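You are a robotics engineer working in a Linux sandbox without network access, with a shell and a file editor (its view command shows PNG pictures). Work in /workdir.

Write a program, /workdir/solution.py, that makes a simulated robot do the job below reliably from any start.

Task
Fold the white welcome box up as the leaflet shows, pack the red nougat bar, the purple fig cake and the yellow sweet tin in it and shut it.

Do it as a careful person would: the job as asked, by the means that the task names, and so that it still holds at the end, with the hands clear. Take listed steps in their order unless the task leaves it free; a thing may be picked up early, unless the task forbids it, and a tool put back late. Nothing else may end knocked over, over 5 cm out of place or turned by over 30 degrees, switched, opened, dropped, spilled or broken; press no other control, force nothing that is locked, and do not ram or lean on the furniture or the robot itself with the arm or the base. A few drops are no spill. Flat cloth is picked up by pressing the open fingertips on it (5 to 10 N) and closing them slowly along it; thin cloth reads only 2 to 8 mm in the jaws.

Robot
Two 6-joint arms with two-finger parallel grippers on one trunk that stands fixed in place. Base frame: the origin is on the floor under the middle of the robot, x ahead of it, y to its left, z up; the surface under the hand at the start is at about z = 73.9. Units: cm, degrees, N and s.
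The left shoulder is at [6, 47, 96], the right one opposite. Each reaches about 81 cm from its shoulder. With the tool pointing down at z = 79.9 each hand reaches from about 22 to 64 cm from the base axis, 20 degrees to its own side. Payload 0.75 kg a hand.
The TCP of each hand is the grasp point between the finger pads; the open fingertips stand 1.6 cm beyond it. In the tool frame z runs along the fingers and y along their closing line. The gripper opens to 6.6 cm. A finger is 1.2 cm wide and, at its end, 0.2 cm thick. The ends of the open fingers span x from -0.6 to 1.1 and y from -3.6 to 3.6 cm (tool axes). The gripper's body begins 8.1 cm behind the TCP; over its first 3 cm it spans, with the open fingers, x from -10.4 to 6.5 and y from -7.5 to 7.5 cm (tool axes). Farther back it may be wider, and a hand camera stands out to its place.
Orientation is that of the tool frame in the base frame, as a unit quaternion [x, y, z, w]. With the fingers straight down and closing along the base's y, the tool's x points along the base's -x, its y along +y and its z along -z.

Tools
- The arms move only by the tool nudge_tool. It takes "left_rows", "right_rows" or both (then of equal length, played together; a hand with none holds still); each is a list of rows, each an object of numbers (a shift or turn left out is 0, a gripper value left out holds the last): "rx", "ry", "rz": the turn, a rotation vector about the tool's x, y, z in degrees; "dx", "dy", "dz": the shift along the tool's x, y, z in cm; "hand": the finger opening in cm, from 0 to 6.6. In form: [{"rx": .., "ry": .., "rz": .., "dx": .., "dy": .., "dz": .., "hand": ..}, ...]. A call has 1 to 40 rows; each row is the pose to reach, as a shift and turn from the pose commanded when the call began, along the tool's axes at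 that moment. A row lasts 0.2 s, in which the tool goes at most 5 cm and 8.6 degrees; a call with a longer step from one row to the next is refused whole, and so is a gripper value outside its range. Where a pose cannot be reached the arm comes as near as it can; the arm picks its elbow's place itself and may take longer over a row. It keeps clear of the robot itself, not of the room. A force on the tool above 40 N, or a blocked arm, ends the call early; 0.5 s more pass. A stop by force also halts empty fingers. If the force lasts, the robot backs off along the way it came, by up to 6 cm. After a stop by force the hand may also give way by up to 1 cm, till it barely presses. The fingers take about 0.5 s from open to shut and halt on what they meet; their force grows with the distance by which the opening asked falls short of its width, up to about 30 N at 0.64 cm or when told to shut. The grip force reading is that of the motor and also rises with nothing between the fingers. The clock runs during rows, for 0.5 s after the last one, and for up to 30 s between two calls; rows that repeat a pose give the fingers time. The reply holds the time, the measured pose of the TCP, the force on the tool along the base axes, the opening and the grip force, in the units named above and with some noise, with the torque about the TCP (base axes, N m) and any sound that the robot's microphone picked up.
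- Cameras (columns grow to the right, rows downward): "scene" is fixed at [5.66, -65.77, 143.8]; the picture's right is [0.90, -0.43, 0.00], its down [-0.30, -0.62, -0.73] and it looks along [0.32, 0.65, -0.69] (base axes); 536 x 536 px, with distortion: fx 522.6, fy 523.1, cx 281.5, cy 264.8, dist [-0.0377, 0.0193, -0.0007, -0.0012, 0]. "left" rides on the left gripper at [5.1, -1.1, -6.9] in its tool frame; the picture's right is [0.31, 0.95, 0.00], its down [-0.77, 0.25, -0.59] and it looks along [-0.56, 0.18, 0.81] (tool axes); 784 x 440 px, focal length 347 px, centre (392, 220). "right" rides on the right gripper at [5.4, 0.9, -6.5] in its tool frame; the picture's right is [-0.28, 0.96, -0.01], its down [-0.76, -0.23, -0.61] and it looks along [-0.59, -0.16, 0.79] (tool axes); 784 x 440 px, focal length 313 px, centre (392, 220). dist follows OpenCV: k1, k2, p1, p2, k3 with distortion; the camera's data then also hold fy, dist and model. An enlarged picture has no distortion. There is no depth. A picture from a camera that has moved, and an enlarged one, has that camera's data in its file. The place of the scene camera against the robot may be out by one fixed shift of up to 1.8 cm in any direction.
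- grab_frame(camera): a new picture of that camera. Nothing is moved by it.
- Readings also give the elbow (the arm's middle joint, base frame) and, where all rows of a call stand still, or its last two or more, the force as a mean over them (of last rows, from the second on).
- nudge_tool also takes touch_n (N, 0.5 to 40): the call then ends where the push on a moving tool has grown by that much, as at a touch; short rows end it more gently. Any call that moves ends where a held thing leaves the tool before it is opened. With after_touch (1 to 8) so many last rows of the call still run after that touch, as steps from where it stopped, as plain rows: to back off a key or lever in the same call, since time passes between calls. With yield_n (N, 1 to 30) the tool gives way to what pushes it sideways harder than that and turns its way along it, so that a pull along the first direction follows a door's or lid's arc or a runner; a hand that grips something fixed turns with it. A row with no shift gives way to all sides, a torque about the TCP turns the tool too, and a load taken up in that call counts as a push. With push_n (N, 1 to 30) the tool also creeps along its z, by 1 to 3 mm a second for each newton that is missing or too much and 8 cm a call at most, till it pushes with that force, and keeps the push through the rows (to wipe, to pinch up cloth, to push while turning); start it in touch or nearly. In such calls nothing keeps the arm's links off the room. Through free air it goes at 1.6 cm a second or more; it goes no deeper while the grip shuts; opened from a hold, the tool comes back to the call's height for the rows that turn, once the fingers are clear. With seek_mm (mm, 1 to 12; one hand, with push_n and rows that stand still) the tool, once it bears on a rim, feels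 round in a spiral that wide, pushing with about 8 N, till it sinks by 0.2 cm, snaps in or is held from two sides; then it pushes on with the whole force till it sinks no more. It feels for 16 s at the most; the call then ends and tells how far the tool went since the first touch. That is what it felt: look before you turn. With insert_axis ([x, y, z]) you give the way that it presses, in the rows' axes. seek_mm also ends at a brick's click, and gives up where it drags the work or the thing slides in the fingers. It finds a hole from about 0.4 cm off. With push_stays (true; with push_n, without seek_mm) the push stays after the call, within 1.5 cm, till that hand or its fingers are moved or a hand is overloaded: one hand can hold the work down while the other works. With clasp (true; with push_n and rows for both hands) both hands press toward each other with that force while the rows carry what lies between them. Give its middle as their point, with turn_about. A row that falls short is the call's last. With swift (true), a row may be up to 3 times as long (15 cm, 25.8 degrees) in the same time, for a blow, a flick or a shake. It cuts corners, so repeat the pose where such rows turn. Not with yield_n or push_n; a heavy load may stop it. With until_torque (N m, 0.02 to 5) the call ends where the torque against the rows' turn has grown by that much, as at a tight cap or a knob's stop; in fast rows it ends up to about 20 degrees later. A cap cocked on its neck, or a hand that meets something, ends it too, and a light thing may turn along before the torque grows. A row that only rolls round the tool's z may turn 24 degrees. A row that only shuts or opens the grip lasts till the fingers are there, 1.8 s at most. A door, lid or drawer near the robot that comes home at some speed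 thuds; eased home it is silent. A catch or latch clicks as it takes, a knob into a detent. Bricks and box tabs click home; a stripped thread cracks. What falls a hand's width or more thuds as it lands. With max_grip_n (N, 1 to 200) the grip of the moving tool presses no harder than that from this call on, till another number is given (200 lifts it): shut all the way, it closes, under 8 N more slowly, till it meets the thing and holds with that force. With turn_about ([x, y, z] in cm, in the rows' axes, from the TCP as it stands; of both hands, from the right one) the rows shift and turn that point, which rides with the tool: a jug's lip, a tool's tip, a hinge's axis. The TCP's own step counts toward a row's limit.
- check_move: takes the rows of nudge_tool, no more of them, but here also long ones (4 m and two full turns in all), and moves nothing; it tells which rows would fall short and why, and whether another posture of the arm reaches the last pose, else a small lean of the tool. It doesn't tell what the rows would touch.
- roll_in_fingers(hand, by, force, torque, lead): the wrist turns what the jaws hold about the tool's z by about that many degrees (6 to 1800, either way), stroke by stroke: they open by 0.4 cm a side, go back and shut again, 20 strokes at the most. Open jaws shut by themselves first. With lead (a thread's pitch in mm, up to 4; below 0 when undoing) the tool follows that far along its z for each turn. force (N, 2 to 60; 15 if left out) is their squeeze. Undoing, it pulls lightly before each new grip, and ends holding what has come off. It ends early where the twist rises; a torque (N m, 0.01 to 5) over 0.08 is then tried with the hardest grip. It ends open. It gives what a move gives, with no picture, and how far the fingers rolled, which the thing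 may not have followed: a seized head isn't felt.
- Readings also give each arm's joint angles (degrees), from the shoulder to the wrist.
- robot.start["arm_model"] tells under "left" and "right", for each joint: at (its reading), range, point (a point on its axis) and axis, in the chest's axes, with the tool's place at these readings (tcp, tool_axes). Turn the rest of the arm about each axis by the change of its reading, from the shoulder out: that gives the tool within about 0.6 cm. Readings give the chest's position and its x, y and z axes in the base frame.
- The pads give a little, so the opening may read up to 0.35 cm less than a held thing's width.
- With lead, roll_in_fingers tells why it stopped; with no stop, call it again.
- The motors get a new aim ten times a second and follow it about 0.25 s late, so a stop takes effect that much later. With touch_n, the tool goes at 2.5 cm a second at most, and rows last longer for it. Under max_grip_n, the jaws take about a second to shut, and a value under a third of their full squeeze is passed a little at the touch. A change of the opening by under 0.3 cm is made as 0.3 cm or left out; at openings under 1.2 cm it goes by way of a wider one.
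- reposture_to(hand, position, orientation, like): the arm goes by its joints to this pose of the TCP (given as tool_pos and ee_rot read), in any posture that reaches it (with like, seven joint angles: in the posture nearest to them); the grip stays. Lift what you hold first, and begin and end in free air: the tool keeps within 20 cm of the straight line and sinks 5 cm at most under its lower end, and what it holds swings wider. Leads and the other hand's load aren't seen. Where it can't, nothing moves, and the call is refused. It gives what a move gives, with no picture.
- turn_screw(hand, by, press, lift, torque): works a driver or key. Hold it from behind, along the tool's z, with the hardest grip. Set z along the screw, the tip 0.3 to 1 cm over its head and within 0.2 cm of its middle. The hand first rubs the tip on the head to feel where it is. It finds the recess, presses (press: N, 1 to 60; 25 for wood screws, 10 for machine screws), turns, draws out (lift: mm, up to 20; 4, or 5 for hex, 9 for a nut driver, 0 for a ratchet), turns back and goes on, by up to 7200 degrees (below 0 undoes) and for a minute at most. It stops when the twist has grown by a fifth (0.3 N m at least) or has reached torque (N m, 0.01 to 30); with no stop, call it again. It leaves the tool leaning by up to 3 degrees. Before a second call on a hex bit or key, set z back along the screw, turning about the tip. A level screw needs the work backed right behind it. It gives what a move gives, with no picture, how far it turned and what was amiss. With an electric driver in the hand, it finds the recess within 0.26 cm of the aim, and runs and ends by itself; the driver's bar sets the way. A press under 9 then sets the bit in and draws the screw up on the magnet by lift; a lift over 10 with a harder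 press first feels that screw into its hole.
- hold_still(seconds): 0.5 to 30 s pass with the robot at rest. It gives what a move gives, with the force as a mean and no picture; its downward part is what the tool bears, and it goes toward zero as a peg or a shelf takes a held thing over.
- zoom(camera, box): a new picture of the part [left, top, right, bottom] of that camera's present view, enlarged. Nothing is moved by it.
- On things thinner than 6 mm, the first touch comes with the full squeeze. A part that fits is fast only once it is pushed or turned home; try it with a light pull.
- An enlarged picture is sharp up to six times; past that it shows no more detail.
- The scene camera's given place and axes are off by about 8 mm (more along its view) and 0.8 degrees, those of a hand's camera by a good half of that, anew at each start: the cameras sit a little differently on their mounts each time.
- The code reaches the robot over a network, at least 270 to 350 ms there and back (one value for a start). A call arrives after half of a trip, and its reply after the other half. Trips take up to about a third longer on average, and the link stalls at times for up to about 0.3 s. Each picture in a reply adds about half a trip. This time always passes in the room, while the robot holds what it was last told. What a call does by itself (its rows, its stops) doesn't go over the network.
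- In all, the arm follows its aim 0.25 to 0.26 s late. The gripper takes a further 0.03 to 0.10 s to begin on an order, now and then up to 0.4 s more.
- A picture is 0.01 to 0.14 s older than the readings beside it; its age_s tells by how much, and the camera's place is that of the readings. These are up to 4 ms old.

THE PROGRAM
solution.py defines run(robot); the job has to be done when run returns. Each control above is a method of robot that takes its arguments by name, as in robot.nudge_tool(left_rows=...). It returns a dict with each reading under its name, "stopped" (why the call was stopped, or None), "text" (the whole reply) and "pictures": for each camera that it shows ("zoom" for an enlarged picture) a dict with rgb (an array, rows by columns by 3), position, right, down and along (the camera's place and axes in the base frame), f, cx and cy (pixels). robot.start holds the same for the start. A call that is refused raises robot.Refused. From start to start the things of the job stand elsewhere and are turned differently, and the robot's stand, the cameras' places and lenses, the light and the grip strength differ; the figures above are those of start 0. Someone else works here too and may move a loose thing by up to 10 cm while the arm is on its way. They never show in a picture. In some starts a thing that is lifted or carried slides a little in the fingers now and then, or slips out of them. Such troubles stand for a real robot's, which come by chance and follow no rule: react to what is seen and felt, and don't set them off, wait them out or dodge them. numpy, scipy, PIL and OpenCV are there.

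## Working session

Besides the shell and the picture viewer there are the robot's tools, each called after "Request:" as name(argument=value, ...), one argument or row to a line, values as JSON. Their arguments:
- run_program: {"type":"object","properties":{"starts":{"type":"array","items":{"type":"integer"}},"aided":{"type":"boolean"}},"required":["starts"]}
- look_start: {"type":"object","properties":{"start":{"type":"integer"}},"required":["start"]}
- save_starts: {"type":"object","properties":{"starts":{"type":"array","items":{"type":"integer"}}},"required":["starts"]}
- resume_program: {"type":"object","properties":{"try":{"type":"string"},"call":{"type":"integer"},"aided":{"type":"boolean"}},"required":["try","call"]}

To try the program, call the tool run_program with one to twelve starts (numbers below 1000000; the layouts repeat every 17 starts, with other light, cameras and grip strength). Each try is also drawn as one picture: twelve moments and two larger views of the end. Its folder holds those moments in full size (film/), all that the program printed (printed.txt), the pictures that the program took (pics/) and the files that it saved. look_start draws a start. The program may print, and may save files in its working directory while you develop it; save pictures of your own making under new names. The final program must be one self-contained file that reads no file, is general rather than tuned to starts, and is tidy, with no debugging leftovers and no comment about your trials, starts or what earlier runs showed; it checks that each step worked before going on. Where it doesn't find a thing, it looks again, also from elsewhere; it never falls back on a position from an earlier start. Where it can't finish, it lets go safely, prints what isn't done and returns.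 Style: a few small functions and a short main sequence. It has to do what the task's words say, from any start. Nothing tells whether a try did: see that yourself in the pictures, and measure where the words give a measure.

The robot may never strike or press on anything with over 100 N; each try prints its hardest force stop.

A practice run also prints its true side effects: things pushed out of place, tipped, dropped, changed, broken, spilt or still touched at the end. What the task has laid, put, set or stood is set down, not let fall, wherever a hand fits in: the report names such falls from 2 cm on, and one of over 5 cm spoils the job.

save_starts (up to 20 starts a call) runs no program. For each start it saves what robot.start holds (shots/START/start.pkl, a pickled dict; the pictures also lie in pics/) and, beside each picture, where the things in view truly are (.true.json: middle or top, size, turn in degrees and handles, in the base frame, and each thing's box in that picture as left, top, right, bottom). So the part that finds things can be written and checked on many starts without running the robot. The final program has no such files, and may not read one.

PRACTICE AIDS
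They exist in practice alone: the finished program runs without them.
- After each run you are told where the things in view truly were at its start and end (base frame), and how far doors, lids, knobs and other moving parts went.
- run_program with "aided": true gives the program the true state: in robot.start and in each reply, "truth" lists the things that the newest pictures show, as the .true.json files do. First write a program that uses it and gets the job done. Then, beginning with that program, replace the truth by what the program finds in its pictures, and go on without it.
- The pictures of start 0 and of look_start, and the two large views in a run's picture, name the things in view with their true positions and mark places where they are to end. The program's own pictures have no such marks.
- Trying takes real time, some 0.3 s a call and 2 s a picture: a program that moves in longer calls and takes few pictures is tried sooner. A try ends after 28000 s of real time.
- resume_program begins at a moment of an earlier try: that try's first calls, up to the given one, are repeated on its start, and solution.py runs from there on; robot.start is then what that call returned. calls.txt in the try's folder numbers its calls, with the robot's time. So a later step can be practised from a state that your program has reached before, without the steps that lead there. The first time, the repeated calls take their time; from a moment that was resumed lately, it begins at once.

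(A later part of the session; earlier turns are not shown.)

```bash
cd /workdir && cat src/f_fold.py
```

```text
# ---------------------------------------------------------------- handling the box

OWN_SIDE = {'left': 1, 'right': -1}


def withdraw(rig, box, hand, away=20, height=17):
    """Take a hand up and back to where its camera overlooks the box."""
    side, (x, y) = OWN_SIDE[hand], box.T[:2, 3]
    if hand == 'right' and box.folds['front'] > 80 and box.folds['lid'] < 80:
        away += 14                              # the lid is next
    T = pose(aim(-UP, [0, side, 0]), [min(x, 36 - 3 * side), side * max(side * y + away, 3), box.level(height)])
    rig.travel(hand, [T], OPEN, box.level(8))


def look(rig, box, hands, *loose):
    """Bring the box up to date from the cameras of some hands, if need be from other places."""
    for place in ((20, 17), (16, 25), (28, 22)):
        for hand in hands:
            withdraw(rig, box, hand, *place)
        if track(box, [rig.view(hand) for hand in hands], loose):
            return
    raise Failed('the box cannot be made out')


def let_go(rig):
    """Ease the fingers open and draw both hands back."""
    for hand, arm in rig.arms.items():
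        T, arm.grip = arm.tip_pose(), arm.width
        keys = [Key(T @ pose(p=[0, 0, -back]), min(arm.width + wider, OPEN), speed=back / 2)
                for back, wider in ((0.4, 0.5), (1.2, 2), (7, 2))]
        with suppress(Stopped):
            rig.move(options={'max_grip_n': 200}, **{hand: keys})


def repeat(rig, stroke, check, tries, what):
    """Do a stroke until the check after it passes."""
    for _ in range(tries):
        try:
            stroke()
        except Stopped:
            log('   !! STOPPED', traceback.format_exc().split('in stroke')[-1][:150], repr(sys.exc_info()[1])[:90])  # DEV
            let_go(rig)
        if check():
            return
    raise Failed(what)


def pinning(box, hand, y, lean=0., toward=0.):
    """Pose of a hand with its open fingertips on the box's middle line, leaning toward its shoulder."""
    way = unit([-toward, OWN_SIDE[hand], 0])
    return pose(aim(-UP - lean * way, way), apply(box.T, [0, y, HALF + 0.5 * lean]))


def pin(rig, hand, T, force=14):
    """Hold the box down at a pose; returns that pose at the height where the fingertips met the card."""
    rig.travel(hand, [shifted(T, UP), T], OPEN, T[2, 3] + 9)
    rig.move(speed=0.4, **{hand: [Key(T, push=-f * UP) for f in (0, 4, force)]})
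    return shifted(T, (rig.arms[hand].tip_pose() - T)[2, 3] * UP)


def feel_card(rig, box, hand):
    """Press on the card to learn how far the fingertips truly stand out."""
    arm, T = rig.arms[hand], pinning(box, hand, 10 * OWN_SIDE[hand])
    pin(rig, hand, T)
    for _ in range(3):
        log('~feel', hand, round(arm.tip_pose()[2, 3] - T[2, 3], 2))  # DEV
        arm.tip[2] += arm.tip_pose()[2, 3] - T[2, 3]
        rig.move(speed=0.4, **{hand: Key(T, push=-14 * UP)})
    rig.move(speed=0.5, **{hand: [T, shifted(T, UP)]})


def slide(rig, box, pins, way):
    """Drag the box under the fingertips of one hand or both through some poses."""
    force, keys = 18 - 4.5 * len(pins), {}
    for hand, T in pins.items():
        T = pin(rig, hand, T, force)
        points = [apply(B @ inv(box.T), T[:3, 3]) for B in [box.T] + way]
        keys[hand] = [Key(pose(T[:3, :3], p), push=force * (0.32 * unit(b - a) - UP))
                      for a, b in zip(points, points[1:]) for p in (a, b)]
    rig.move(speed=1, **keys)
    rig.move(**{hand: [shifted(rig.arms[hand].tip_pose(), z * UP) for z in (0, 1)] for hand in pins})
    log('~drag', list(pins), way[-1][:2, 3])  # DEV
    box.T = way[-1]
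    look(rig, box, list(pins))


def place(rig, box, x, y):
    """Slide the box to a place; as long as its front lies flat, a second hand also turns it square."""
    goal = pose(p=[x, y, box.level(0)])
    for _ in range(6):
        off, askew = (goal - box.T)[:3, 3], norm(rotvec(box.T)) > 4 and box.folds['front'] < 10
        if abs(off[0]) < 1 and abs(off[1]) < 2 and not askew:
            return
        helpers = [pinning(box, 'left', 16, lean, 0.4) for lean in (0.35, 0.6)]
        helpers = [T for T in helpers if askew and rig.arms['left'].reaches(T, shifted(T, 9 * UP))]
        if helpers:
            slide(rig, box, {'right': pinning(box, 'right', -16), 'left': helpers[0]},
                  [blend(box.T, shifted(goal, [0, 3, 0]), t / 4) for t in range(1, 5)] + [goal])
        else:
            slide(rig, box, {'right': pinning(box, 'right', -4)}, [shifted(box.T, off * (0.4 if askew else 1))])
    raise Failed('the box cannot be slid into place')


def take_side(rig, box, hand, along, lean, z):
    """Grip the near side from above, which also sets it upright."""
    side = OWN_SIDE[hand]
    T = box.T @ pose(aim([0, -lean * side, -1], [0, -side, 0]), [-8.15, along, z])
    rig.travel(hand, [shifted(T, -0.7 * box.T[:3, 0])], 4, box.level(9))
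    rig.move(speed=0.3, rest=3, **{hand: Key(T, 0)})
    return T


def leave_side(rig, box, hand, back=6):
    T = shifted(rig.arms[hand].tip_pose(), -0.7 * box.T[:3, 0])
    rig.move(**{hand: [Key(T, 4, speed=0.4), T @ pose(p=[0, 0, -back])]})


def take_front(rig, box, x, y):
    """Grip the front wall with the left hand and slide the box to a place; returns the hand's key for a tipped box."""
    grip, goal = pose(aim([0.25, 0, -1], [-1, 0, 0]), [0, -0.5, 1.9]), pose(p=[x, y, box.level(0)])

    def held(tip, T=goal):
        return Key(T @ pose(rot(x=-tip), [0, 8.8, -HALF]) @ grip, 0, -4 * UP)

    first = held(0, box.T).T
    rig.travel('left', [first, held(0).T, held(15).T], 4, box.level(9))
    rig.move(speed=1, left=[Key(first, 0)] * 5 + [held(0)])
    box.T = goal
    return held


def leave_front(rig):
    T = rig.arms['left'].tip_pose()
    rig.move(left=[Key(T, 3)] * 3 + [shifted(T, 6 * UP)])


# ---------------------------------------------------------------- folding

def pinch(C, R, tilt, back, width, grip, force, z=HALF):
    """Key frame of a hand with one fingertip behind a crease and the other toward the panel's edge."""
    turned = rot(y=-tilt) @ R
    finger = [-back, 0, z + 0.5 * abs(R[2, 0]) + 0.15 * sin(tilt)]
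    return Key(C @ pose(turned, finger + np.sign(turned[0, 1]) * turned[:, 1] * width / 2), grip, -force * UP)


def prise(rig, box, name, along, length, facing, press=16, lean=0., held=None):
    """Bend a low panel up: one finger presses behind the crease, the other takes the edge, and the hand rolls.

    If the left hand holds the box, it first tips it, so that the edge comes to lie well up the finger."""
    arm, C, R = rig.arms['right'], box.crease(name, along), aim([0, lean, -1], [0, facing, 0])
    reach, top = length * cos(22 if held else box.folds[name]), 52
    back = min(OPEN - reach - 0.5, 0.9)

    def key(tilt, grip, force, z=HALF):
        return pinch(C, R, tilt, back + 0.8 * bool(held), grip or back + reach - 0.3 * (tilt / 50) ** 2, grip, force, z)

    if held:
        ready = pinch(C, R, -20, 5.7 - length, OPEN, OPEN, 0, 2.6)
        rig.travel('right', [ready.T] + [key(tilt, 0, 0).T for tilt in (0, top / 2, top)], OPEN, box.level(8))
        rig.move(speed=1, left=held(11))
        rig.move(speed=0.4, rest=2, right=key(-20, length + 0.8, 0, 2.1))
        rig.move(speed=0.3, right=[key(-1.5, back + reach, force) for force in (2, 5, press)],
                 left=[held(tip) for tip in (7, 3, 0)])
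    else:
        wide = min(back + reach + 0.7, OPEN)
        rig.travel('right', [key(tilt, wide, 0, 1).T for tilt in (0, top / 2, top)], wide, box.level(8))
        rig.move(speed=0.3, right=[key(-1.5, wide, force) for force in (0, 5, press)])
    miss = (inv(C) @ (arm.tip_pose() - arm.target))[:3, 3]; peek(rig, 'right')  # DEV
    rig.move(rest=0, options={'max_grip_n': press / 2},
             right=[key(tilt, 0, press) for tilt in [-1.5] * 7 + [*np.linspace(0, top, 9)[1:]]])
    log('prise', name, miss, 'w', arm.width, rig.reply['right_grip_force'], peek(rig, 'right', name))  # DEV
    arm.grip = arm.width + 0.35
    rig.move(speed=1, options={'max_grip_n': 200}, right=[key(top, 0, 0, z).T for z in (HALF, 0.6, 1)]
             + [key(top - 15, OPEN, 0, 1.3), key(0, OPEN, 0, 2)])


def overfold(rig, box, name, along, length, facing, top, roll=45):
    """Fold a raised panel far past upright: one fingertip holds the card down behind it while the hand rolls and shuts."""
    C, R, low = box.crease(name, along), aim(-UP, [0, facing, 0]), box.folds[name]
    back = min(OPEN - length * cos(low) - 0.6, 4.1 if roll > 40 else 5.7)

    def key(a, force, z=HALF):
        if a < 90 + roll:
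            tilt = np.interp(a, [low, max(low + 15, 85), 90 + roll], [0, min(7 * back, 0.7 * roll), roll])
            width = length * sin(90 + tilt - a) + back * cos(tilt)
        else:
            x, y = back + back * sin(roll) * cos(a), back * sin(roll) * sin(a)
            tilt, width = atan2(y, x), np.hypot(x, y)
        return pinch(C, R, tilt, back, min(width, OPEN), min(width, OPEN) - sin(a) * force / 100, force, z)

    rig.travel('right', [key(a, 0, 1).T for a in (0, 100, 135)], OPEN, box.level(8))
    rig.move(speed=0.3, right=[key(0, force) for force in (0, 5, 15)])
    rig.move(speed=0.5, rest=3, right=[key(a, 10 + a / 15) for a in np.linspace(low, top, 12)])
    log('over', name, top, peek(rig, 'right', name), rig.arms['right'].width, rig.reply['right_contact_force'])  # DEV
    rig.move(speed=0.5, right=[key(a, a / 15) for a in np.linspace(top, top / 2, 9)] + [key(0, 0, 1)])


def fold_side(rig, box, sign):
    """Prise a side up, first by its back ear, and overfold it until it stands."""
    side, ear = (name + ('+' if sign > 0 else '-') for name in ('side', 'back ear'))

    def stroke():
        if box.folds[side] > 30:
            place(rig, box, 35.6 - 1.4 * sign, -15.5)
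            overfold(rig, box, side, 4.5, 5.15, -sign, 135 if box.folds[side] < 55 else 150)
            return
        place(rig, box, 35.5 - 2 * sign, -14)
        if box.folds[side] > 11:
            prise(rig, box, side, -6, 5.15, -sign)
        elif box.folds[ear] > 14:
            prise(rig, box, side, -9.8, 5, -sign)
        else:
            prise(rig, box, ear, sign * 10.9, 5.66, sign, 14, 0.25 * sign)

    def stands():
        look(rig, box, ['right'], angles(side, 0, 95), angles(ear, -3, 75))
        return box.folds[side] > 73

    repeat(rig, stroke, stands, 14, 'a side does not stand up')


def fold_sides(rig, box):
    for sign in (1, -1):
        fold_side(rig, box, sign)


def tuck_ear(rig, box, hand, name):
    """Take an ear round its crease with one finger, the other behind the side, and nip the two together."""
    side = PANELS[name][0]
    C = box.crease(name, np.sign(PANELS[side][1][0]) * 11.4, {side: 86})

    def key(a, away=0):
        middle, down = rot(y=-a / 2) @ UP, [-0.27, -np.sign(C[2, 1]), 0]
        reach = 3.2 * sin(a / 2) - 1.2 - 0.15 * cos(a / 2) - away
        return Key(C @ pose(aim(down, -middle), reach * middle), 6.4 * cos(a / 2) + 0.2)

    rig.travel(hand, [key(-15, 1).T] + [key(a).T for a in (0, 60, 120, 180)], OPEN, box.level(9))
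    rig.move(speed=1, rest=3, **{hand: [key(a) for a in np.linspace(-15, 164, 12)]})
    log('tuck', name, peek(rig, hand, name), rig.arms[hand].width, rig.reply[hand + '_grip_force'])  # DEV
    rig.move(speed=1.5, **{hand: [key(a) for a in np.linspace(164, 60, 6)] + [shifted(key(60, 0.5).T, 4 * UP)]})


def fold_ear(rig, box, name, x, y):
    """One hand pins the blank while the other tucks an ear in."""
    hand, helper, at, lean = ('left', 'right', -17, 0.2) if 'front' in name else ('right', 'left', 13, 0.3)

    def stroke():
        place(rig, box, x, y)
        pin(rig, helper, pinning(box, helper, at, lean))
        tuck_ear(rig, box, hand, name)

    def tucked():
        look(rig, box, [helper, hand], angles(name, 0, 120))
        return box.folds[name] > 78

    repeat(rig, stroke, tucked, 4, 'an ear does not stay in')


def fold_ears(rig, box):
    for name, x, y in (('back ear-', 37, -13), ('front ear-', 37, -13), ('back ear+', 33.5, -9), ('front ear+', 33.5, -9)):
        fold_ear(rig, box, name, x, y)


def on_inner_wall(box, front, over, x, force=0, backed=True):
    """Key frame of the left hand with one fingertip on the inner wall and, if backed, the other behind the front wall."""
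    def panel(front):
        top = min(0.8 * over, 84)
        return inv(box.T) @ box.panel('inner', {'front': front, 'top': top, 'inner': over - top})

    point, tilt = [x, 17.6, -0.2], min(35, 0.6 * (176 - over)) if backed else 45
    behind = np.interp(over, [65, 100], [11.5, 9])      # that finger stays clear until it is well below the wall's top
    width = backed * min((behind - apply(panel(90), point)[1]) / cos(tilt), OPEN)
    R = aim([0, -sin(tilt), -cos(tilt)], [-1, 0, 0])
    return Key(box.T @ pose(R, apply(panel(front), point) + R[:, 1] * width / 2), width, force * (box.T @ panel(front))[:3, 2])


def raise_front(rig, box):
    """One hand lifts the box by a side; a finger of the other gets under the front wall, raises it and bends its top over."""
    C, R = box.crease('front', -5), rot(y=45) @ aim(-UP, [0, 1, 0])

    def under(a, radius=8.8):
        return C @ pose(R, rot(y=-a) @ [radius, 0, 0])

    steps = [(a, 0, 2) for a in (35, 50, 65, 80, 90)] + [(90, a, 5) for a in range(17, 86, 17)] + [(90, 45, 0), (65, 35, 0), (35, 25, 0)]
    keys = [on_inner_wall(box, front, over, -5, force, False) for front, over, force in steps]
    rig.travel('left', [under(2.5, 13), under(3), keys[9].T], 0, box.level(9))
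    hold = take_side(rig, box, 'right', -1, 0.25, 2)
    rig.move(speed=1, right=shifted(hold, 4.5 * UP))
    rig.move(speed=1, left=[under(3, 9.7), under(15, 9), under(25)], right=[shifted(hold, 4.5 * UP)] * 2 + [hold])
    rig.move(speed=1.2, left=keys, right=[Key(hold, push=key.push * [-1, -1, 0] - 5 * UP) for key in keys])
    leave_side(rig, box, 'right')


def hold_sides(rig, box):
    """Lay the right fingers across the back ears and draw them down and together, which sets both sides upright."""
    y = -2.6 - 2 * cos(box.folds['back ear+']) - 2 * cos(box.folds['back ear-'])
    closing = np.interp(min(box.folds['side+'], box.folds['side-']), [72, 79], [3.6, 2.6])
    keys = [Key(box.T @ pose(aim([0, cos(40), -sin(40)], UP), [0, y + t * (-2.1 - y), 4.4 - 1.2 * t]),
                OPEN - closing * t, -(3 + 15 * t) * UP) for t in np.linspace(0, 1, 10)]
    rig.travel('right', [shifted(keys[0].T, UP)], OPEN, box.level(9))
    rig.move(speed=0.3, right=keys)
    return keys[::-2]


def straighten_back_ears(rig, box):
    start, end = (box.T @ pose(aim([0, 0.2, -1], UP), [0, y, 1.3]) for y in (-13, -8.6))
    rig.travel('right', [start, end], OPEN, box.level(7))
    rig.move(speed=1, right=[end, end, start])


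def press_tabs(rig, box, x=-1, letting_go=None):
    """Press on the top of the front wall with the right hand; if the left holds the wall, it lets go meanwhile."""
    T = box.T @ pose(aim([0.25, 0.1, -1], [-0.3, 1, 0]), [x, 8.2, 5.4])
    above, aside = shifted(T, UP), shifted(T, [0, -12, 2])
    if not letting_go:
        withdraw(rig, box, 'left', 32)
    rig.travel('right', [aside, T], 0, box.level(7))
    rig.move(speed=0.3, rest=3, right=[Key(above, speed=2)] + [Key(T, push=-force * UP) for force in range(0, 27, 2)])
    st(rig, box, 'press')  # DEV
    if letting_go:
        rig.move(rest=5, options={'max_grip_n': 200}, left=letting_go)
        st(rig, box, 'let go')  # DEV
    rig.move(right=[Key(T, push=-12 * UP), T, above, aside])


def roll_front(rig, box):
    """Take the inner wall over the ears and down, squeeze the double wall shut and press its tabs into their slots."""
    def over(a):                                # the front wall must not bear on the ears while the inner one passes them
        return np.interp(a, [45, 80, 125, 165], [88, 85, 85, 90]), a, 5, min(3, (176 - a) / 25)

    def astride(y, z, grip):
        return Key(box.T @ pose(aim(-UP, [-1, 0, 0]), [5, y, z]), grip)

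    hook = np.clip(box.folds['top'] + box.folds['inner'], 32, 100)
    steps = np.linspace([box.folds['front'] - 14, hook - 5, 5, 0], over(1.35 * hook), 5)
    keys = [on_inner_wall(box, *step) for step in [*steps, *map(over, np.linspace(1.35 * hook, 176, 19))]]
    letting_go = hold_sides(rig, box)
    rig.travel('left', [key.T for key in keys[::3]], keys[0].grip, box.level(12))
    for i in range(0, 21, 3): rig.move(speed=1, left=keys[:3]); keys = keys[3:]; st(rig, box, 'roll')  # DEV
    rig.move(speed=1, left=keys)
    st(rig, box, 'rolled')  # DEV
    if (rig.arms['left'].tip_pose() - keys[-1].T)[2, 3] > 1.2:
        raise Stopped('the inner wall is caught')
    rig.move(speed=0.4, left=[astride(7.95, 2, 2.3)] * 2 + [astride(7.65, 0.9, 2.9)] * 2)
    for _ in range(5):
        rig.move(speed=0.3, rest=8, left=astride(8.3, 1.1, 0))
        st(rig, box, 'squeeze')  # DEV
        if rig.arms['left'].width < 1:
            break
    rig.move(options={'max_grip_n': 8}, left=astride(8.3, 0.9, 0))
    rig.move(right=letting_go)
    press_tabs(rig, box, -6, astride(8.2, 1, 3))
    straighten_back_ears(rig, box)
    rig.move(left=astride(8.2, 8, 3))


ROLLED = dict.fromkeys(['front', 'top', 'inner', 'side+', 'side-', 'front ear+', 'front ear-'], 90)


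def fold_front(rig, box):
    """Raise the front wall, roll the inner wall over the ears and press on it until its tabs have clicked."""
    clicks, flat = rig.clicks, {name: box.folds[name] for name in ROLLED}
    sprung = [{**flat, 'front': front, 'top': 0.6 * hook, 'inner': 0.4 * hook}
              for front in range(0, 66, 4) for hook in (range(30, 106, 12) if front > 35 else [0])]

    def locked():
        look(rig, box, HANDS, sprung + [ROLLED], angles('back ear+', 60, 100), angles('back ear-', 60, 100))
        return box.folds['front'] > 80 and rig.clicks > clicks

    def stroke():
        if box.folds['top'] + box.folds['inner'] < 45:
            place(rig, box, 35, -11)
            raise_front(rig, box)
            look(rig, box, HANDS, sprung)
        if box.folds['front'] > 80:
            press_tabs(rig, box)
        elif box.folds['front'] > 35:
            place(rig, box, 35, -4)
            roll_front(rig, box)

    repeat(rig, stroke, locked, 7, 'the front wall does not lock')
    press_tabs(rig, box)
    box.folds.update(ROLLED)
    look(rig, box, HANDS)


def crease_lid_panel(rig, box, name, x, along, length, facing, tops, wanted):
    """Fold a wing or the flap in while the lid lies on the table and the left hand holds the box."""
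    def stroke():
        held = take_front(rig, box, x, -5)
        look(rig, box, ['right'])
        if box.folds[name] < 29:
            prise(rig, box, name, along, length, facing, held=held)
            look(rig, box, ['right'], angles(name, 0, 54))
        for top in tops:
            if box.folds[name] >= 29 and (box.folds[name] < 58 or top == tops[-1]):
                overfold(rig, box, name, along, length, facing, top, 45 if top < 150 else 33)
                look(rig, box, ['right'], angles(name, 27, 0.6 * top))
        leave_front(rig)

    def folded():
        look(rig, box, HANDS, angles(name, 0, 0.6 * tops[-1]))
        return box.folds[name] >= wanted

    repeat(rig, stroke, folded, 6, 'the wings and the flap are not all folded in')


def crease_lid(rig, box):
    crease_lid_panel(rig, box, 'wing+', 32, -23, 4.43, -1, (140, 176), 86)
    crease_lid_panel(rig, box, 'wing-', 40.5, -23, 4.43, 1, (140, 176), 86)
    crease_lid_panel(rig, box, 'flap', 36, 0, 4.27, -1, (106,), 42)


def behind_lid(box, a, beyond=0.):
    """Key frame of the right hand with its fingertips on the outside of the lid, which has been turned by an angle."""
    back, along = min(0.72 * a, 90), np.interp(a, [70, 125], [13, 10.5]) + beyond
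    point = apply(box.panel('lid', {'back': back, 'lid': a - back}), [0, -13.75 - along, -0.5])
    return Key(pose(box.T[:3, :3] @ aim([0, np.interp(a, [50, 100], [1, 1.6]), -1], UP), point), OPEN)


RAISED = [{'back': back, 'lid': lid} for back in range(0, 52, 3) for lid in range(0, back + 4, 3)]
AJAR = [{'back': back, 'lid': lid} for back in range(48, 89, 5) for lid in range(20, back, 5)]


def raise_lid(rig, box):
    """Tip the box sideways so that the right hand gets under the lid, and bend the back wall and the lid up."""
    def stroke():
        take_front(rig, box, 37, -1)
        leave_front(rig)
        look(rig, box, HANDS)
        T, edge = take_side(rig, box, 'left', -1, 0.65, 0.9), box.T @ pose(p=[8.3, 0, 0])
        tipped = edge @ pose(rot(y=20)) @ inv(edge) @ T
        rig.travel('right', [behind_lid(box, 4, 8).T] + [behind_lid(box, a).T for a in (5, 60, 115)], OPEN, box.level(8))
        rig.move(speed=1, left=tipped)
        rig.move(speed=1, right=[behind_lid(box, 4, 2), behind_lid(box, 16)],
                 left=[tipped, Key(shifted(T, -0.4 * UP), 0, -15 * UP)])
        rig.move(right=[behind_lid(box, a) for a in range(25, 116, 15)])
        log('lid up', peek(rig, 'left', 'back', 'lid'))  # DEV
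        rig.move(right=[behind_lid(box, a) for a in range(100, 24, -15)] + [behind_lid(box, 25, 12)])
        leave_side(rig, box, 'left')

    def raised():
        look(rig, box, HANDS, RAISED)
        return box.folds['back'] + box.folds['lid'] > 27

    repeat(rig, stroke, raised, 3, 'the back wall and the lid are not raised')


def over_flap(box, lid, flap, down=0., inward=0.):
    """Key frame of the left hand with one fingertip on the lid and the other on its flap."""
    folds = {'back': 90, 'lid': lid, 'flap': flap}
    a, b = apply(box.panel('lid', folds), [0, -26.7, -HALF]), apply(box.panel('flap', folds), [0, -33.25, -HALF])
    x, y = box.T[:3, 0], box.T[:3, 1]
    return Key(pose(aim(np.cross(b - a, x), -x), (a + b) / 2), norm(b - a) - inward / 15, -down * UP - inward * y)


def tuck_flap(rig, box):
    """The right hand backs the box while the left bends the flap in behind the front wall and presses the lid down."""
    backing = box.T @ pose(aim([0, 0.85, -1], UP), [0, -9.4, 3.6])
    on_top = box.T @ pose(aim([0, 0.08, -1], [-1, 0, 0]), [0, 6.8, 5.5])
    steps = ((69, 60, 3, 0), (69, 75, 3, 2), (70, 90, 3, 3), (71, 107, 3, 3), (78, 107, 4, 3))
    rig.travel('left', [over_flap(box, *a).T for a in ((60, 45), (69, 45), (78, 105), (90, 40))], OPEN, box.level(15))
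    rig.move(speed=0.4, left=over_flap(box, 69, 48, 3))
    rig.move(right=[shifted(rig.arms['right'].target, [0, -2, 1.5]), shifted(backing, [0, -2, 4]),
                    shifted(backing, [0, -1.5, 0]), Key(backing, speed=0.5)])
    log('backed', peek(rig, 'left', 'back', 'lid', 'flap', 'wing+', 'wing-'))  # DEV
    rig.move(speed=0.6, left=[over_flap(box, *step) for step in steps],
             right=[Key(backing, push=0.7 * step[3] * box.T[:3, 1]) for step in steps])
    log('tucked', peek(rig, 'left', 'back', 'lid', 'flap', 'wing+', 'wing-'))  # DEV
    rig.move(speed=0.5, right=backing,
             left=[over_flap(box, 79, 80, 4), over_flap(box, 83, 45, 6), Key(on_top, 5.4, -8 * UP), Key(on_top, 5.4, -14 * UP)])
    log('pressed', peek(rig, 'left', 'back', 'lid', 'flap', 'wing+', 'wing-'))  # DEV
    rig.move(speed=0.5, left=[on_top, shifted(on_top, 4 * UP)], right=shifted(backing, [0, -2, 2]))


def shut_lid(rig, box):
    """Bring the lid over, which slides its wings in between the sides, and tuck its flap in."""
    def stroke():
        start = box.folds['back'] + box.folds['lid'] - 12
        keys = [behind_lid(box, a) for a in np.linspace(start, max(start, 130), 8)]
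        if start < 110:
            take_side(rig, box, 'left', 3, 0.85, 2.9)
        rig.travel('right', [behind_lid(box, start, 8 * (start < 70)).T] + [key.T for key in keys], OPEN, box.level(8))
        rig.move(right=keys)
        if start < 110:
            leave_side(rig, box, 'left', 12)
        rig.move(speed=1, right=[behind_lid(box, a) for a in (140, 150, 158)])
        log('leaning', peek(rig, 'left', 'back', 'lid', 'flap', 'wing+', 'wing-'), (rig.arms['right'].tip_pose() - rig.arms['right'].target)[:3, 3])  # DEV
        tuck_flap(rig, box)

    def shut():
        look(rig, box, HANDS, RAISED + AJAR + [{'back': 88, 'lid': 94, 'flap': 86}])
        return box.folds['back'] + box.folds['lid'] > 177

    look(rig, box, HANDS, RAISED)
    repeat(rig, stroke, shut, 3, 'the lid does not stay shut')
```

```bash
cd /workdir && cat src/a_geom.py src/b_arm.py src/c_box.py src/h_main.py
```

```text
"""Fold the welcome box, pack the three sweets and shut it.  Units: cm, degrees, N."""
import re
from contextlib import suppress
from itertools import product

import cv2
import numpy as np
from scipy.optimize import least_squares
from scipy.spatial.transform import Rotation

HANDS = ('left', 'right')
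UP = np.array([0, 0, 1.])
inv, norm = np.linalg.inv, np.linalg.norm


class Failed(Exception):
    """A step could not be done."""


class Stopped(Failed):
    """A move was cut short."""


# ---------------------------------------------------------------- geometry

def pose(R=np.eye(3), p=(0, 0, 0)):
    T = np.eye(4)
    T[:3, :3], T[:3, 3] = R, p
    return T


def rot(x=0., y=0., z=0.):
    """Rotation matrix of a rotation vector."""
    return cv2.Rodrigues(np.radians([x, y, z]).astype(float))[0]


def rotvec(R):
    return np.degrees(Rotation.from_matrix(R[:3, :3]).as_rotvec())


def twist(x):
    """Pose of a rotation vector and a shift."""
    return pose(rot(*x[:3]), x[3:6])


def unit(v):
    return np.asarray(v, float) / norm(v)


def sin(a):
    return np.sin(np.radians(a))


def cos(a):
    return np.cos(np.radians(a))


def atan2(y, x):
    return np.degrees(np.arctan2(y, x))


def acos(x):
    return np.degrees(np.arccos(np.clip(x, -1, 1)))


def wrap(a, period=360):
    return (a + period / 2) % period - period / 2


def apply(T, points):
    return np.asarray(points, float) @ T[:3, :3].T + T[:3, 3]


def shifted(T, by):
    return pose(T[:3, :3], T[:3, 3] + by)


def blend(A, B, t):
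    turn = rotvec(A[:3, :3].T @ B[:3, :3])
    return pose(A[:3, :3] @ rot(*t * turn), A[:3, 3] + t * (B[:3, 3] - A[:3, 3]))


def aim(along, camera):
    """Tool orientation with the fingers along one direction and the camera toward another."""
    z = unit(along)
    x = unit(np.asarray(camera) - z * np.dot(camera, z))
    return np.c_[x, np.cross(z, x), z]


# ---------------------------------------------------------------- arms

UPPER_ARM, FOREARM, WRIST_TO_TCP = np.array([5.955, 0, 30]), 30., 19.974
LINK_TO_TOOL = np.array([[0, 0, 1.], [0, 1, 0], [-1, 0, 0]])
TIP = np.array([0.25, 0, 1.6])                  # middle of the fingertips in the tool frame
OPEN = 6.6
COMPLIANCE = np.array([1.0, 0.2, 0.22, 0.7, 1.3, 4.])       # degrees per N m, joint by joint


def chain(q):
    """Joint axes, points on them and the tool pose, all relative to the shoulder."""
    upper = rot(z=q[0]) @ rot(y=q[1])
    fore = upper @ rot(y=q[2] - 90) @ rot(x=q[3])
    hand = fore @ rot(y=q[4]) @ rot(x=q[5])
    elbow = upper @ UPPER_ARM
    wrist = elbow + FOREARM * fore[:, 0]
    axes = np.array([UP, upper[:, 1], upper[:, 1], fore[:, 0], fore[:, 1], hand[:, 0]])
    points = np.array([0 * UP, 0 * UP, elbow, wrist, wrist, wrist])
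    return axes, points, pose(hand @ LINK_TO_TOOL, wrist + WRIST_TO_TCP * hand[:, 0])


def other_wrist(q):
    """The joint angles that give the same pose with the wrist bent the other way."""
    return np.r_[q[:3], wrap(q[3] + 180), -q[4], wrap(q[5] + 180)]


def solve_joints(T, near=np.zeros(6)):
    """Elbow-up joint angles for a tool pose relative to the shoulder."""
    w = T[:3, 3] - WRIST_TO_TCP * T[:3, 2]
    a, b, d = norm(UPPER_ARM), FOREARM, norm(w)
    crank = atan2(UPPER_ARM[0], UPPER_ARM[2])
    waist = atan2(w[1], w[0])
    shoulder = acos(w[2] / d) - acos((a * a + d * d - b * b) / (2 * a * d)) - crank
    elbow = 180 - acos((a * a + b * b - d * d) / (2 * a * b)) + crank
    M = (rot(z=waist) @ rot(y=shoulder + elbow - 90)).T @ T[:3, :3] @ LINK_TO_TOOL.T
    q = np.array([waist, shoulder, elbow, atan2(M[1, 0], -M[2, 0]), acos(M[0, 0]), atan2(M[0, 1], M[0, 2])])
    return q if abs(wrap(q[3] - near[3])) <= 90 else other_wrist(q)


def servo_offsets(q, push):
    """What to add to an aim against weight and a wanted push, and the joints' dead bands."""
    axes, points, tool = chain(q)
    elbow, wrist = points[2], points[3]

    def torque(at, force, joints):
        return np.sum(np.cross(at - points, force) * axes, 1) * (np.arange(6) < joints) / 100

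    weight = (torque(0.68 * elbow, -7.75 * UP, 2) + torque(0.38 * elbow + 0.62 * wrist, -7.15 * UP, 3)
              + torque(wrist + tool[:3, :3] @ [-1, 0, 8.5], -8.35 * UP, 6))
    load = torque(apply(tool, TIP), push, 6)
    sag = weight * [0, 0.139, 0.135, 0.5, 0.4, 0]
    band = np.array([0.03, 0.105 * abs(weight[1] - load[1]), 0.36, 0.15, 0.15, 0.05])
    return COMPLIANCE * load - sag, band


class Key:
    """A key frame of a hand: fingertip pose, opening, force to press with, cm per row and, if set, the joints."""

    def __init__(self, T, grip=None, push=(0, 0, 0), speed=None, q=None):
        self.T, self.grip, self.push, self.speed, self.q = T, grip, np.asarray(push, float), speed, q


class Arm:
    """One arm: its readings, its calibration and the pose last commanded."""

    def __init__(self, name, start):
        model = start['arm_model'][name]
        self.name = name
        self.shoulder = np.round(np.add(start['chest position'], model['point'][1]), 1)
        self.limits = np.delete(model['range'], 2, 0)
        self.errors = np.zeros(15)              # joint zeros, shoulder shift, tool turn and shift
        self.tip = TIP.copy()
        self.read(start)
        self.mount = inv(self.tool) @ camera_pose(start['pictures'][name])
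        self.command, self.direction = self.tool, np.zeros(6)
        self.goal, self.grip, self.push = self.q, self.width, np.zeros(3)

    def read(self, reply):
        self.tool = pose(Rotation.from_quat(reply[self.name + '_ee_rot']).as_matrix(),
                         reply[self.name + '_tool_pos'])
        roll = reply[self.name + '_joint angles'][4] * (-1 if self.name == 'left' else 1)      # the left reads mirrored
        self.q = solve_joints(shifted(self.tool, -self.shoulder), [0, 0, 0, roll])
        self.width = reply[self.name + '_grip_width']

    def true_tool(self, q, errors=None):
        e = self.errors if errors is None else errors
        return shifted(chain(q + e[:6])[2] @ twist(e[9:]), self.shoulder + e[6:9])

    def tip_pose(self, q=None):
        return self.true_tool(self.q if q is None else q) @ pose(p=self.tip)

    def camera(self):
        return self.true_tool(self.q) @ self.mount

    @property
    def target(self):
        return self.tip_pose(self.goal)

    def joints_for(self, T, near=np.zeros(6)):
        e = self.errors
        tool = shifted(T @ pose(p=-self.tip) @ inv(twist(e[9:])), -self.shoulder - e[6:9])
        return solve_joints(tool, near) - e[:6]

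    def room(self, q):
        """How far the joints are from their limits and the arm from being stretched out."""
        return min((q - self.limits[:, 0]).min(), (self.limits[:, 1] - q).min(), q[2] - 14)

    def posture_for(self, poses):
        """The joint angles at the first pose from which the arm follows the others best, and the room left."""
        def room(q):
            least = 12 if q[4] > 0 else 7        # a wrist bent downward is preferred
            for T in poses:
                q = self.joints_for(T, q)
                least = min(least, self.room(q) + np.sign(q[4]) / 10)
            return least

        q = self.joints_for(poses[0])
        return max(((k, room(k)) for k in (q, other_wrist(q))), key=lambda option: option[1])

    def reaches(self, *poses):
        return self.posture_for(poses)[1] > 4

    def way(self, state, key, n):
        """n rows of (joints, push, opening) from such a state to a key frame."""
        (q, push, grip), start, rows = state, self.tip_pose(state[0]), []
        for t in np.arange(1, n + 1) / n:
            T = blend(start, key.T, t)
            if key.q is None:
                q = self.joints_for(T, q)
            else:
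                q = self.slide_to(state[0] + t * (key.q - state[0]), T[:3, 3])
            rows.append((q, push + t * (key.push - push), grip if key.grip is None else grip + t * (key.grip - grip)))
        return rows

    def slide_to(self, q, point):
        """Bring the fingertips to a point with the wrist held stiff."""
        for _ in range(4):
            axes, points, tool = chain(q)
            J = np.radians(np.cross(axes[:3], tool[:3, 3] - points[:3])).T
            q = q + np.r_[np.linalg.solve(J.T @ J + 1e-3 * np.eye(3), J.T @ (point - self.tip_pose(q)[:3, 3])), 0, 0, 0]
        return q

    def rows_needed(self, state, key, speed):
        probe = [state[0]] + [q for q, _, _ in self.way(state, key, 4)]
        steps = [(inv(self.tip_pose(a)) @ self.tip_pose(b), abs(b - a).max()) for a, b in zip(probe, probe[1:])]
        return int(0.99 + 4 * max(max(norm(D[:3, 3]) / speed, norm(rotvec(D)) / min(7, 2 + 3 * speed), turn / 12, 0.1)
                                  for D, turn in steps))

    def aim_at(self, q, push):
        """The pose to command so that the soft joints come to rest at q."""
        self.direction = np.clip(self.direction + (q - self.goal) / 0.1, -1, 1)
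        self.goal, self.push = q, push
        offset, band = servo_offsets(q, push)
        return shifted(chain(q + offset + band * self.direction)[2], self.shoulder)


class Rig:
    """Both arms and the cameras."""

    def __init__(self, robot):
        self.robot, self.clicks, self.carrying = robot, 0, False
        self.arms = {h: Arm(h, robot.start) for h in HANDS}
        for arm in self.arms.values():
            self.anchor(arm, arm.tool)

    def read(self, reply):
        self.reply = reply  # DEV
        self.clicks += ''.join(re.findall('heard.*', reply['text'])).count('click')
        for arm in self.arms.values():
            arm.read(reply)

    def anchor(self, arm, T):
        """Command a pose outright, so that later shifts count from a known one."""
        try:
            self.read(self.robot.reposture_to(hand=arm.name, position=T[:3, 3].tolist(),
                                              orientation=Rotation.from_matrix(T[:3, :3]).as_quat().tolist()))
            arm.command, arm.anchored = T, True
        except self.robot.Refused:
            arm.command, arm.anchored = arm.tool, False

    def view(self, hand):
        arm, picture = self.arms[hand], self.robot.grab_frame(camera=hand)['pictures'][hand]
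        arm.q = solve_joints(shifted(camera_pose(picture) @ inv(arm.mount), -arm.shoulder), arm.q)
        keep(hand, picture, arm.camera())  # DEV
        return View(picture, arm.camera())

    def move(self, speed=2., rest=1, options={}, **keys):
        """Take the fingertips through key frames in straight lines, the hands in step."""
        keys = {h: [k if isinstance(k, Key) else Key(k) for k in (ks if isinstance(ks, list) else [ks])]
                for h, ks in keys.items()}
        plan = {h: [(self.arms[h].goal, self.arms[h].push, self.arms[h].grip)] for h in keys}
        for i in range(max(map(len, keys.values()))):
            now = {h: ks[min(i, len(ks) - 1)] for h, ks in keys.items()}
            n = max(self.arms[h].rows_needed(plan[h][-1], key, key.speed or speed) for h, key in now.items())
            for h, key in now.items():
                plan[h] += self.arms[h].way(plan[h][-1], key, n)
        for h in keys:
            if min(self.arms[h].room(q) for q, _, _ in plan[h][1:]) < 1.5:
                raise Stopped(f'the {h} arm cannot reach a pose')
        self.send({h: [(self.arms[h].aim_at(q, push), grip) for q, push, grip in rows[1:] + rows[-1:] * rest]
                   for h, rows in plan.items()}, options)

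    def travel(self, hand, poses, grip, height):
        """Go up to a height, across and down to the first of some poses, in a posture that suits them all."""
        arm = self.arms[hand]
        start, end = (shifted(T, max(height - T[2, 3], 0) * UP) for T in (arm.target, poses[0]))
        q = arm.posture_for([end, blend(end, poses[0], 0.5), *poses])[0]
        self.move(**{hand: [start, Key(end, grip, speed=4, q=q), poses[0]]})
        servo(arm)  # DEV

    def send(self, rows, options={}):
        """Play rows of (commanded pose, opening)."""
        hands, played, last = list(rows), [], [self.arms[h].command for h in rows]
        for row in zip(*rows.values()):
            steps = [inv(A) @ B for A, (B, _) in zip(last, row)]
            n = 1 + int(max(max(norm(D[:3, 3]) / 4.9, norm(rotvec(D)) / 7.8) for D in steps))
            played += [[(blend(A, B, (i + 1) / n), grip) for A, (B, grip) in zip(last, row)] for i in range(n)]
            last = [T for T, _ in row]
        while played:
            played = played[self.play(hands, played[:40], options):]

    def play(self, hands, rows, options):
        """One call with as many of the rows as fit into it; returns how many of them are done."""
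        arms, call = [self.arms[h] for h in hands], {h + '_rows': [] for h in hands}
        for row in rows:
            steps = [inv(arm.command) @ T for arm, (T, _) in zip(arms, row)]
            if max(norm(rotvec(D)) for D in steps) > 80:
                break
            for h, D, (_, grip) in zip(hands, steps, row):
                values = map(float, [*D[:3, 3], *rotvec(D), np.clip(grip, 0, OPEN)])
                call[h + '_rows'].append(dict(zip(('dx', 'dy', 'dz', 'rx', 'ry', 'rz', 'hand'), values)))
        reply = self.robot.nudge_tool(**call, **options)
        self.read(reply)
        reason = reply['stopped']
        if reason and (self.carrying or 'left the tool' not in reason):
            for arm in self.arms.values():
                self.anchor(arm, arm.aim_at(arm.q, np.zeros(3)))
            raise Stopped(reason)
        done = int(re.search(r'row (\d+)', reason)[1]) if reason else len(call[hands[0] + '_rows'])
        for arm, (T, grip) in zip(arms, rows[done - 1]):
            arm.command, arm.grip = T, grip
        for arm in self.arms.values():
            if any(key.startswith(arm.name + ' hand out of reach') for key in reply):
                log('   !! out of reach', arm.name, [v for k, v in reply.items() if 'out of reach' in k])  # DEV
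                self.anchor(arm, arm.aim_at(arm.q, np.zeros(3)))
            elif reason or (arm in arms and not arm.anchored):
                self.anchor(arm, arm.command)
        return done


# ---------------------------------------------------------------- the box
# Box frame: origin in the middle of the floor's card, y toward the front wall, z up.
# A name that ends in + or - tells on which side of x = 0 the panel lies.

HALF = 0.15                                     # half the thickness of the card


def cutting_pattern():
    """For each panel of the flat blank: its parent, a point on its crease, the crease's axis, its outline."""
    def both(half):
        return half + [(-x, y) for x, y in half[::-1]]

    panels = {
        'floor': (None, None, None, both([(8.15, -8.65), (8.15, 8.65)])),
        'front': ('floor', (0, 8.65), (1, 0), both([(8.17, 8.65), (8.32, 9.2), (8.32, 13.76)])),
        'top': ('front', (0, 13.76), (1, 0), both([(7.9, 13.76), (7.86, 14.45)])),
        'inner': ('top', (0, 14.45), (1, 0), both([(7.86, 14.45), (7.55, 19.23), (6.2, 19.23), (6.03, 19.54),
                                                   (2.92, 19.54), (2.76, 19.23)])),
        'back': ('floor', (0, -8.65), (-1, 0), both([(8.2, -13.75), (8.2, -8.65)])),
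        'lid': ('back', (0, -13.75), (-1, 0), both([(7.87, -30.05), (7.87, -13.75)])),
        'flap': ('lid', (0, -30.05), (-1, 0), both([(6.13, -34.32), (7.31, -30.05)]))}
    outlines = {
        'side': [(8.15, -8.33), (13.3, -8.33), (13.3, 8.33), (8.15, 8.33)],
        'front ear': [(13.1, 8.33), (13.1, 12.3), (12.1, 14.29), (8.52, 14.29), (8.52, 8.33)],
        'back ear': [(8.53, -8.33), (8.53, -13.99), (12.12, -13.99), (13.12, -11.98), (13.12, -8.33)],
        'wing': [(7.68, -29.3), (7.91, -29.27), (12.11, -27.62), (12.11, -18.94), (11.33, -17.29),
                 (10.44, -16.01), (9.52, -15.02), (8.65, -14.43), (7.68, -14.29)]}
    for s, n in ((1, '+'), (-1, '-')):
        creases = {'side': ('floor', (s * 8.15, 0), (0, -s)), 'front ear': ('side' + n, (0, 8.33), (1, 0)),
                   'back ear': ('side' + n, (0, -8.33), (-1, 0)), 'wing': ('lid', (s * 7.68, 0), (0, -s))}
        for name, outline in outlines.items():
            panels[name + n] = (*creases[name], [(s * x, y) for x, y in outline][::s])
    return panels


PANELS = cutting_pattern()
NAMES = list(PANELS)
SLOTS = [[(x - 1.84, 7.82), (x - 1.84, 8.29), (x + 1.84, 8.29), (x + 1.84, 7.82)] for x in (-4.5, 4.5)]


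def panel_frames(folds):
    """The poses that take each panel from the flat blank to its place, given the creases' angles."""
    frames = {'floor': np.eye(4)}
    for name, (parent, point, axis, _) in list(PANELS.items())[1:]:
        R, p = rot(*folds.get(name, 0) * np.array(axis)), np.array([*point, 0.])
        frames[name] = frames[parent] @ pose(R, p - R @ p)
    return np.array([frames[name] for name in NAMES])


def within_outline(outline, points):
    A = np.array(outline)
    B, x, y = np.roll(A, -1, 0), points[:, :1], points[:, 1:2]
    slope = (B[:, 0] - A[:, 0]) / (B[:, 1] - A[:, 1] + 1e-12)
    return (((A[:, 1] > y) != (B[:, 1] > y)) & (x < A[:, 0] + slope * (y - A[:, 1]))).sum(1) % 2 == 1


def panel_edges(spacing=0.3):
    """Points on the edges of both faces: their panels, whether on a crease, places, tangents and outward normals."""
    found = []
    loops = [(i, PANELS[name][3]) for i, name in enumerate(NAMES)] + [(0, slot) for slot in SLOTS]
    for panel, loop in loops:
        for a, b in zip(np.array(loop), np.roll(loop, -1, 0)):
            n, (tx, ty) = round(norm(b - a) / spacing), unit(b - a)
            points = a + np.outer((np.arange(n) + 0.5) / max(n, 1), b - a)
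            beyond = points + 0.08 * np.array([ty, -tx])
            creased = np.any([within_outline(p[3], beyond) for p in PANELS.values()], 0) & (loop not in SLOTS)
            found += [(panel, creased[i], *points[i], z, tx, ty, 0, ty, -tx, 0)
                      for i in range(n) for z in (HALF, -HALF) if i % 2 or not creased[i]]
    found = np.array(found)
    return found[:, 0].astype(int), found[:, 1] > 0, found[:, 2:5], found[:, 5:8], found[:, 8:]


EDGE_PANEL, EDGE_CREASED, EDGE_POINT, EDGE_TANGENT, EDGE_NORMAL = panel_edges()


def edge_points(frames, which=slice(None), offset=0):
    F = frames[EDGE_PANEL[which]]
    return np.einsum('nij,nj->ni', F[:, :3, :3], EDGE_POINT[which] + offset) + F[:, :3, 3]


def edges_in_sight(frames, eye):
    """Indices of the edge points that face the eye and that no panel hides; a crease counts only on the box's outline."""
    points = edge_points(frames, offset=0.4 * EDGE_CREASED[:, None] * EDGE_NORMAL)
    facing = np.sum(frames[EDGE_PANEL, :3, 2] * (eye - points), 1) * np.sign(EDGE_POINT[:, 2])
    which = np.flatnonzero(facing > 0.1 * norm(eye - points, axis=1))
    for i, name in enumerate(NAMES):
        for z in (HALF, -HALF):
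            p, e = apply(inv(frames[i]), points[which]), apply(inv(frames[i]), eye)
            t = (z - p[:, 2]) / (e[2] - p[:, 2] + 1e-9)
            k = np.flatnonzero(((t > 0.002) | EDGE_CREASED[which]) & (t < 1) & (EDGE_PANEL[which] != i))
            which = np.delete(which, k[within_outline(PANELS[name][3], p[k] + t[k, None] * (e - p[k]))])
    return which


class Box:
    """Where the box is believed to be and how far its creases are folded."""

    def __init__(self, T):
        self.T, self.folds = T, dict.fromkeys(NAMES[1:], 0.)

    def level(self, z):
        return self.T[2, 3] + z

    def panel(self, name, folds={}):
        return self.T @ panel_frames({**self.folds, **folds})[NAMES.index(name)]

    def crease(self, name, along, folds={}):
        """A frame on a panel's crease, x pointing along the panel as it lay flat."""
        parent, point, (x, y), _ = PANELS[name]
        return self.panel(parent, folds) @ pose(rot(z=atan2(x, -y)), [*(point + along * np.abs([x, y])), 0])


# ---------------------------------------------------------------- getting ready

class Survey:
    """Calibrates the arms on the flat blank and finds where that lies, from all views taken so far."""
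    SPREAD = np.array([0.7, 0.6, 0.6, 2, 2, 3, 0.5, 0.5, 0.5, 0.4, 0.4, 1, 0.9, 0.9, 0.9])
    POSES = [(90, 30, 18), (135, 10, 14), (45, 10, 14), (180, 20, 14),              # camera's bearing, lean, height
             (225, 25, 10), (270, 0, 14), (270, 40, 9), (315, 30, 10), (0, 0, 16), (180, 35, 10), (90, 15, 10)]

    def __init__(self, rig):
        self.rig, self.z, self.places, self.views = rig, 74., [], []
        self.brightest = dict.fromkeys(HANDS, 0)

    @property
    def blank(self):
        x, y, turn = self.places[-1]
        return pose(rot(z=turn), [x, y, self.z])

    def moved_to(self, T):
        self.places.append(np.array([*T[:2, 3], atan2(T[1, 0], T[0, 0])]))

    def add(self, arm, view):
        """Take a view in; if the blank does not show where it was, it is sought anywhere."""
        self.brightest[arm.name] = np.maximum(self.brightest[arm.name], view.rgb.mean(2))
        camera, information, share = camera_over_blank(view, self.blank) if self.places else (None, None, 0)
        if share < 0.6:
            camera, information, share = camera_over_blank(view, find_blank(view, self.z))
        if share < 0.6:
            log('~survey miss', arm.name, share)  # DEV
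            return False
        slack = 7 if sum(v[0] is arm for v in self.views) < 2 else 2.5
        if not self.places or norm(apply(view.T @ inv(camera) - self.blank, [[0, 8, 0], [0, -8, 0]]), axis=1).max() > slack:
            log('new place', (view.T @ inv(camera))[:3, 3])  # DEV
            self.moved_to(view.T @ inv(camera))
        log('~survey', arm.name, round(share, 2), rotvec(inv(self.blank @ camera) @ view.T), (self.blank @ camera - view.T)[:3, 3])  # DEV
        noise = 2 * inv(information + 1e-3 * np.eye(6)) + np.diag([0.12] * 3 + [0.05] * 3) ** 2
        self.views.append((arm, arm.q, len(self.places) - 1, camera, np.linalg.cholesky(inv(noise)).T))
        self.solve()
        return True

    def solve(self):
        def misfit(x):
            errors, places = dict(zip(HANDS, x[:30].reshape(2, 15))), x[31:].reshape(-1, 3)
            out = [x[:30] / np.tile(self.SPREAD, 2), [x[30] - 74], (places - self.places).ravel() / 20]
            for arm, q, place, camera, weight in self.views:
                blank = pose(rot(z=places[place, 2]), [*places[place, :2], x[30]])
                D = inv(blank @ camera) @ arm.true_tool(q, errors[arm.name]) @ arm.mount
                r = weight @ np.r_[rotvec(D), D[:3, 3]]
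                out.append(r / (1 + r @ r / 30) ** 0.25)
            return np.concatenate(out)

        left, right = self.rig.arms.values()
        x = least_squares(misfit, np.r_[left.errors, right.errors, self.z, np.ravel(self.places)], method='lm', ftol=1e-4).x
        left.errors, right.errors, self.z, self.places = x[:15], x[15:30], x[30], list(x[31:].reshape(-1, 3))

    def tour(self, hand, wanted):
        """Look at the blank from several sides with one hand, find its fingertips and take it out of the way."""
        arm, side, good = self.rig.arms[hand], OWN_SIDE[hand], 0
        for bearing, lean, height in self.POSES * 2:
            x, y, z = self.blank[:3, 3]
            toward = np.array([cos(bearing), side * sin(bearing), 0])
            R = aim(0.2 * toward + [0.1, -side * sin(lean) / cos(lean), -1], toward)
            along, eye = R @ arm.mount[:3, 2], R @ (arm.mount[:3, 3] - TIP)
            target = [np.clip(x, 33, 36), side * max(side * y + 2, -5), z]
            T = pose(R, (target - eye + 0.8 * along * (height + eye[2]) / along[2]) * [1, 1, 0] + (z + height) * UP)
            if arm.reaches(T):
                self.rig.travel(hand, [T], OPEN, z + 12)
                view = self.rig.view(hand)
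                good += self.add(arm, view)
                tip = find_fingertips(view, self.brightest[hand], arm) if good >= wanted else None
                if tip is not None:
                    arm.tip = tip
                    return stand_by(self.rig, hand)
        raise Failed(f'the {hand} hand cannot be calibrated')


def stand_by(rig, hand):
    rig.travel(hand, [pose(aim(-UP, [-1, OWN_SIDE[hand], 0]), [32, 36 * OWN_SIDE[hand], 96])], OPEN, 90)


def get_ready(rig):
    """Find the blank, clear the table round it, slide it to the middle and calibrate both arms on it."""
    survey = Survey(rig)
    stand_by(rig, 'left')
    lookouts = [((33, -20, 42), (38, -18)), ((30, -35, 36), (36, -28)), ((28, -12, 32), (34, -5))]
    if not any(survey.add(rig.arms['right'], view_from(rig, 'right', *lookout, survey.z)) for lookout in lookouts):
        raise Failed('the flat box cannot be found')
    for hand in ('right', 'left'):
        survey.tour(hand, 4)
    clear_table(rig, survey.z - HALF)
    stand_by(rig, 'left')
    box = Box(survey.blank)
    look(rig, box, ['right'])
    feel_card(rig, box, 'right')
    place(rig, box, 34, -10)
    survey.moved_to(box.T)
    for hand in ('right', 'left'):
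        survey.tour(hand, 9)
    box.T = survey.blank
    residuals(survey)  # DEV
    feel_card(rig, box, 'left')
    stand_by(rig, 'left')
    feel_card(rig, box, 'right')
    return box


# ---------------------------------------------------------------- the job

STEPS = [('fold the sides up', fold_sides), ('fold the ears in', fold_ears), ('roll the front wall over', fold_front),
         ('fold the wings and the flap in', crease_lid), ('raise the back wall and the lid', raise_lid),
         ('pack the sweets', pack), ('shut the lid', shut_lid)]


def run(robot):
    rig, to_do = Rig(robot), list(STEPS)
    try:
        box = get_ready(rig)
        while to_do:
            to_do[0][1](rig, box)
            to_do.pop(0)
    except (Failed, robot.Refused) as why:
        let_go(rig)
        print(f'Stopped, as {why}. Not done:', ', '.join(name for name, _ in to_do))
    else:
        print('The box is folded, packed and shut.')
```

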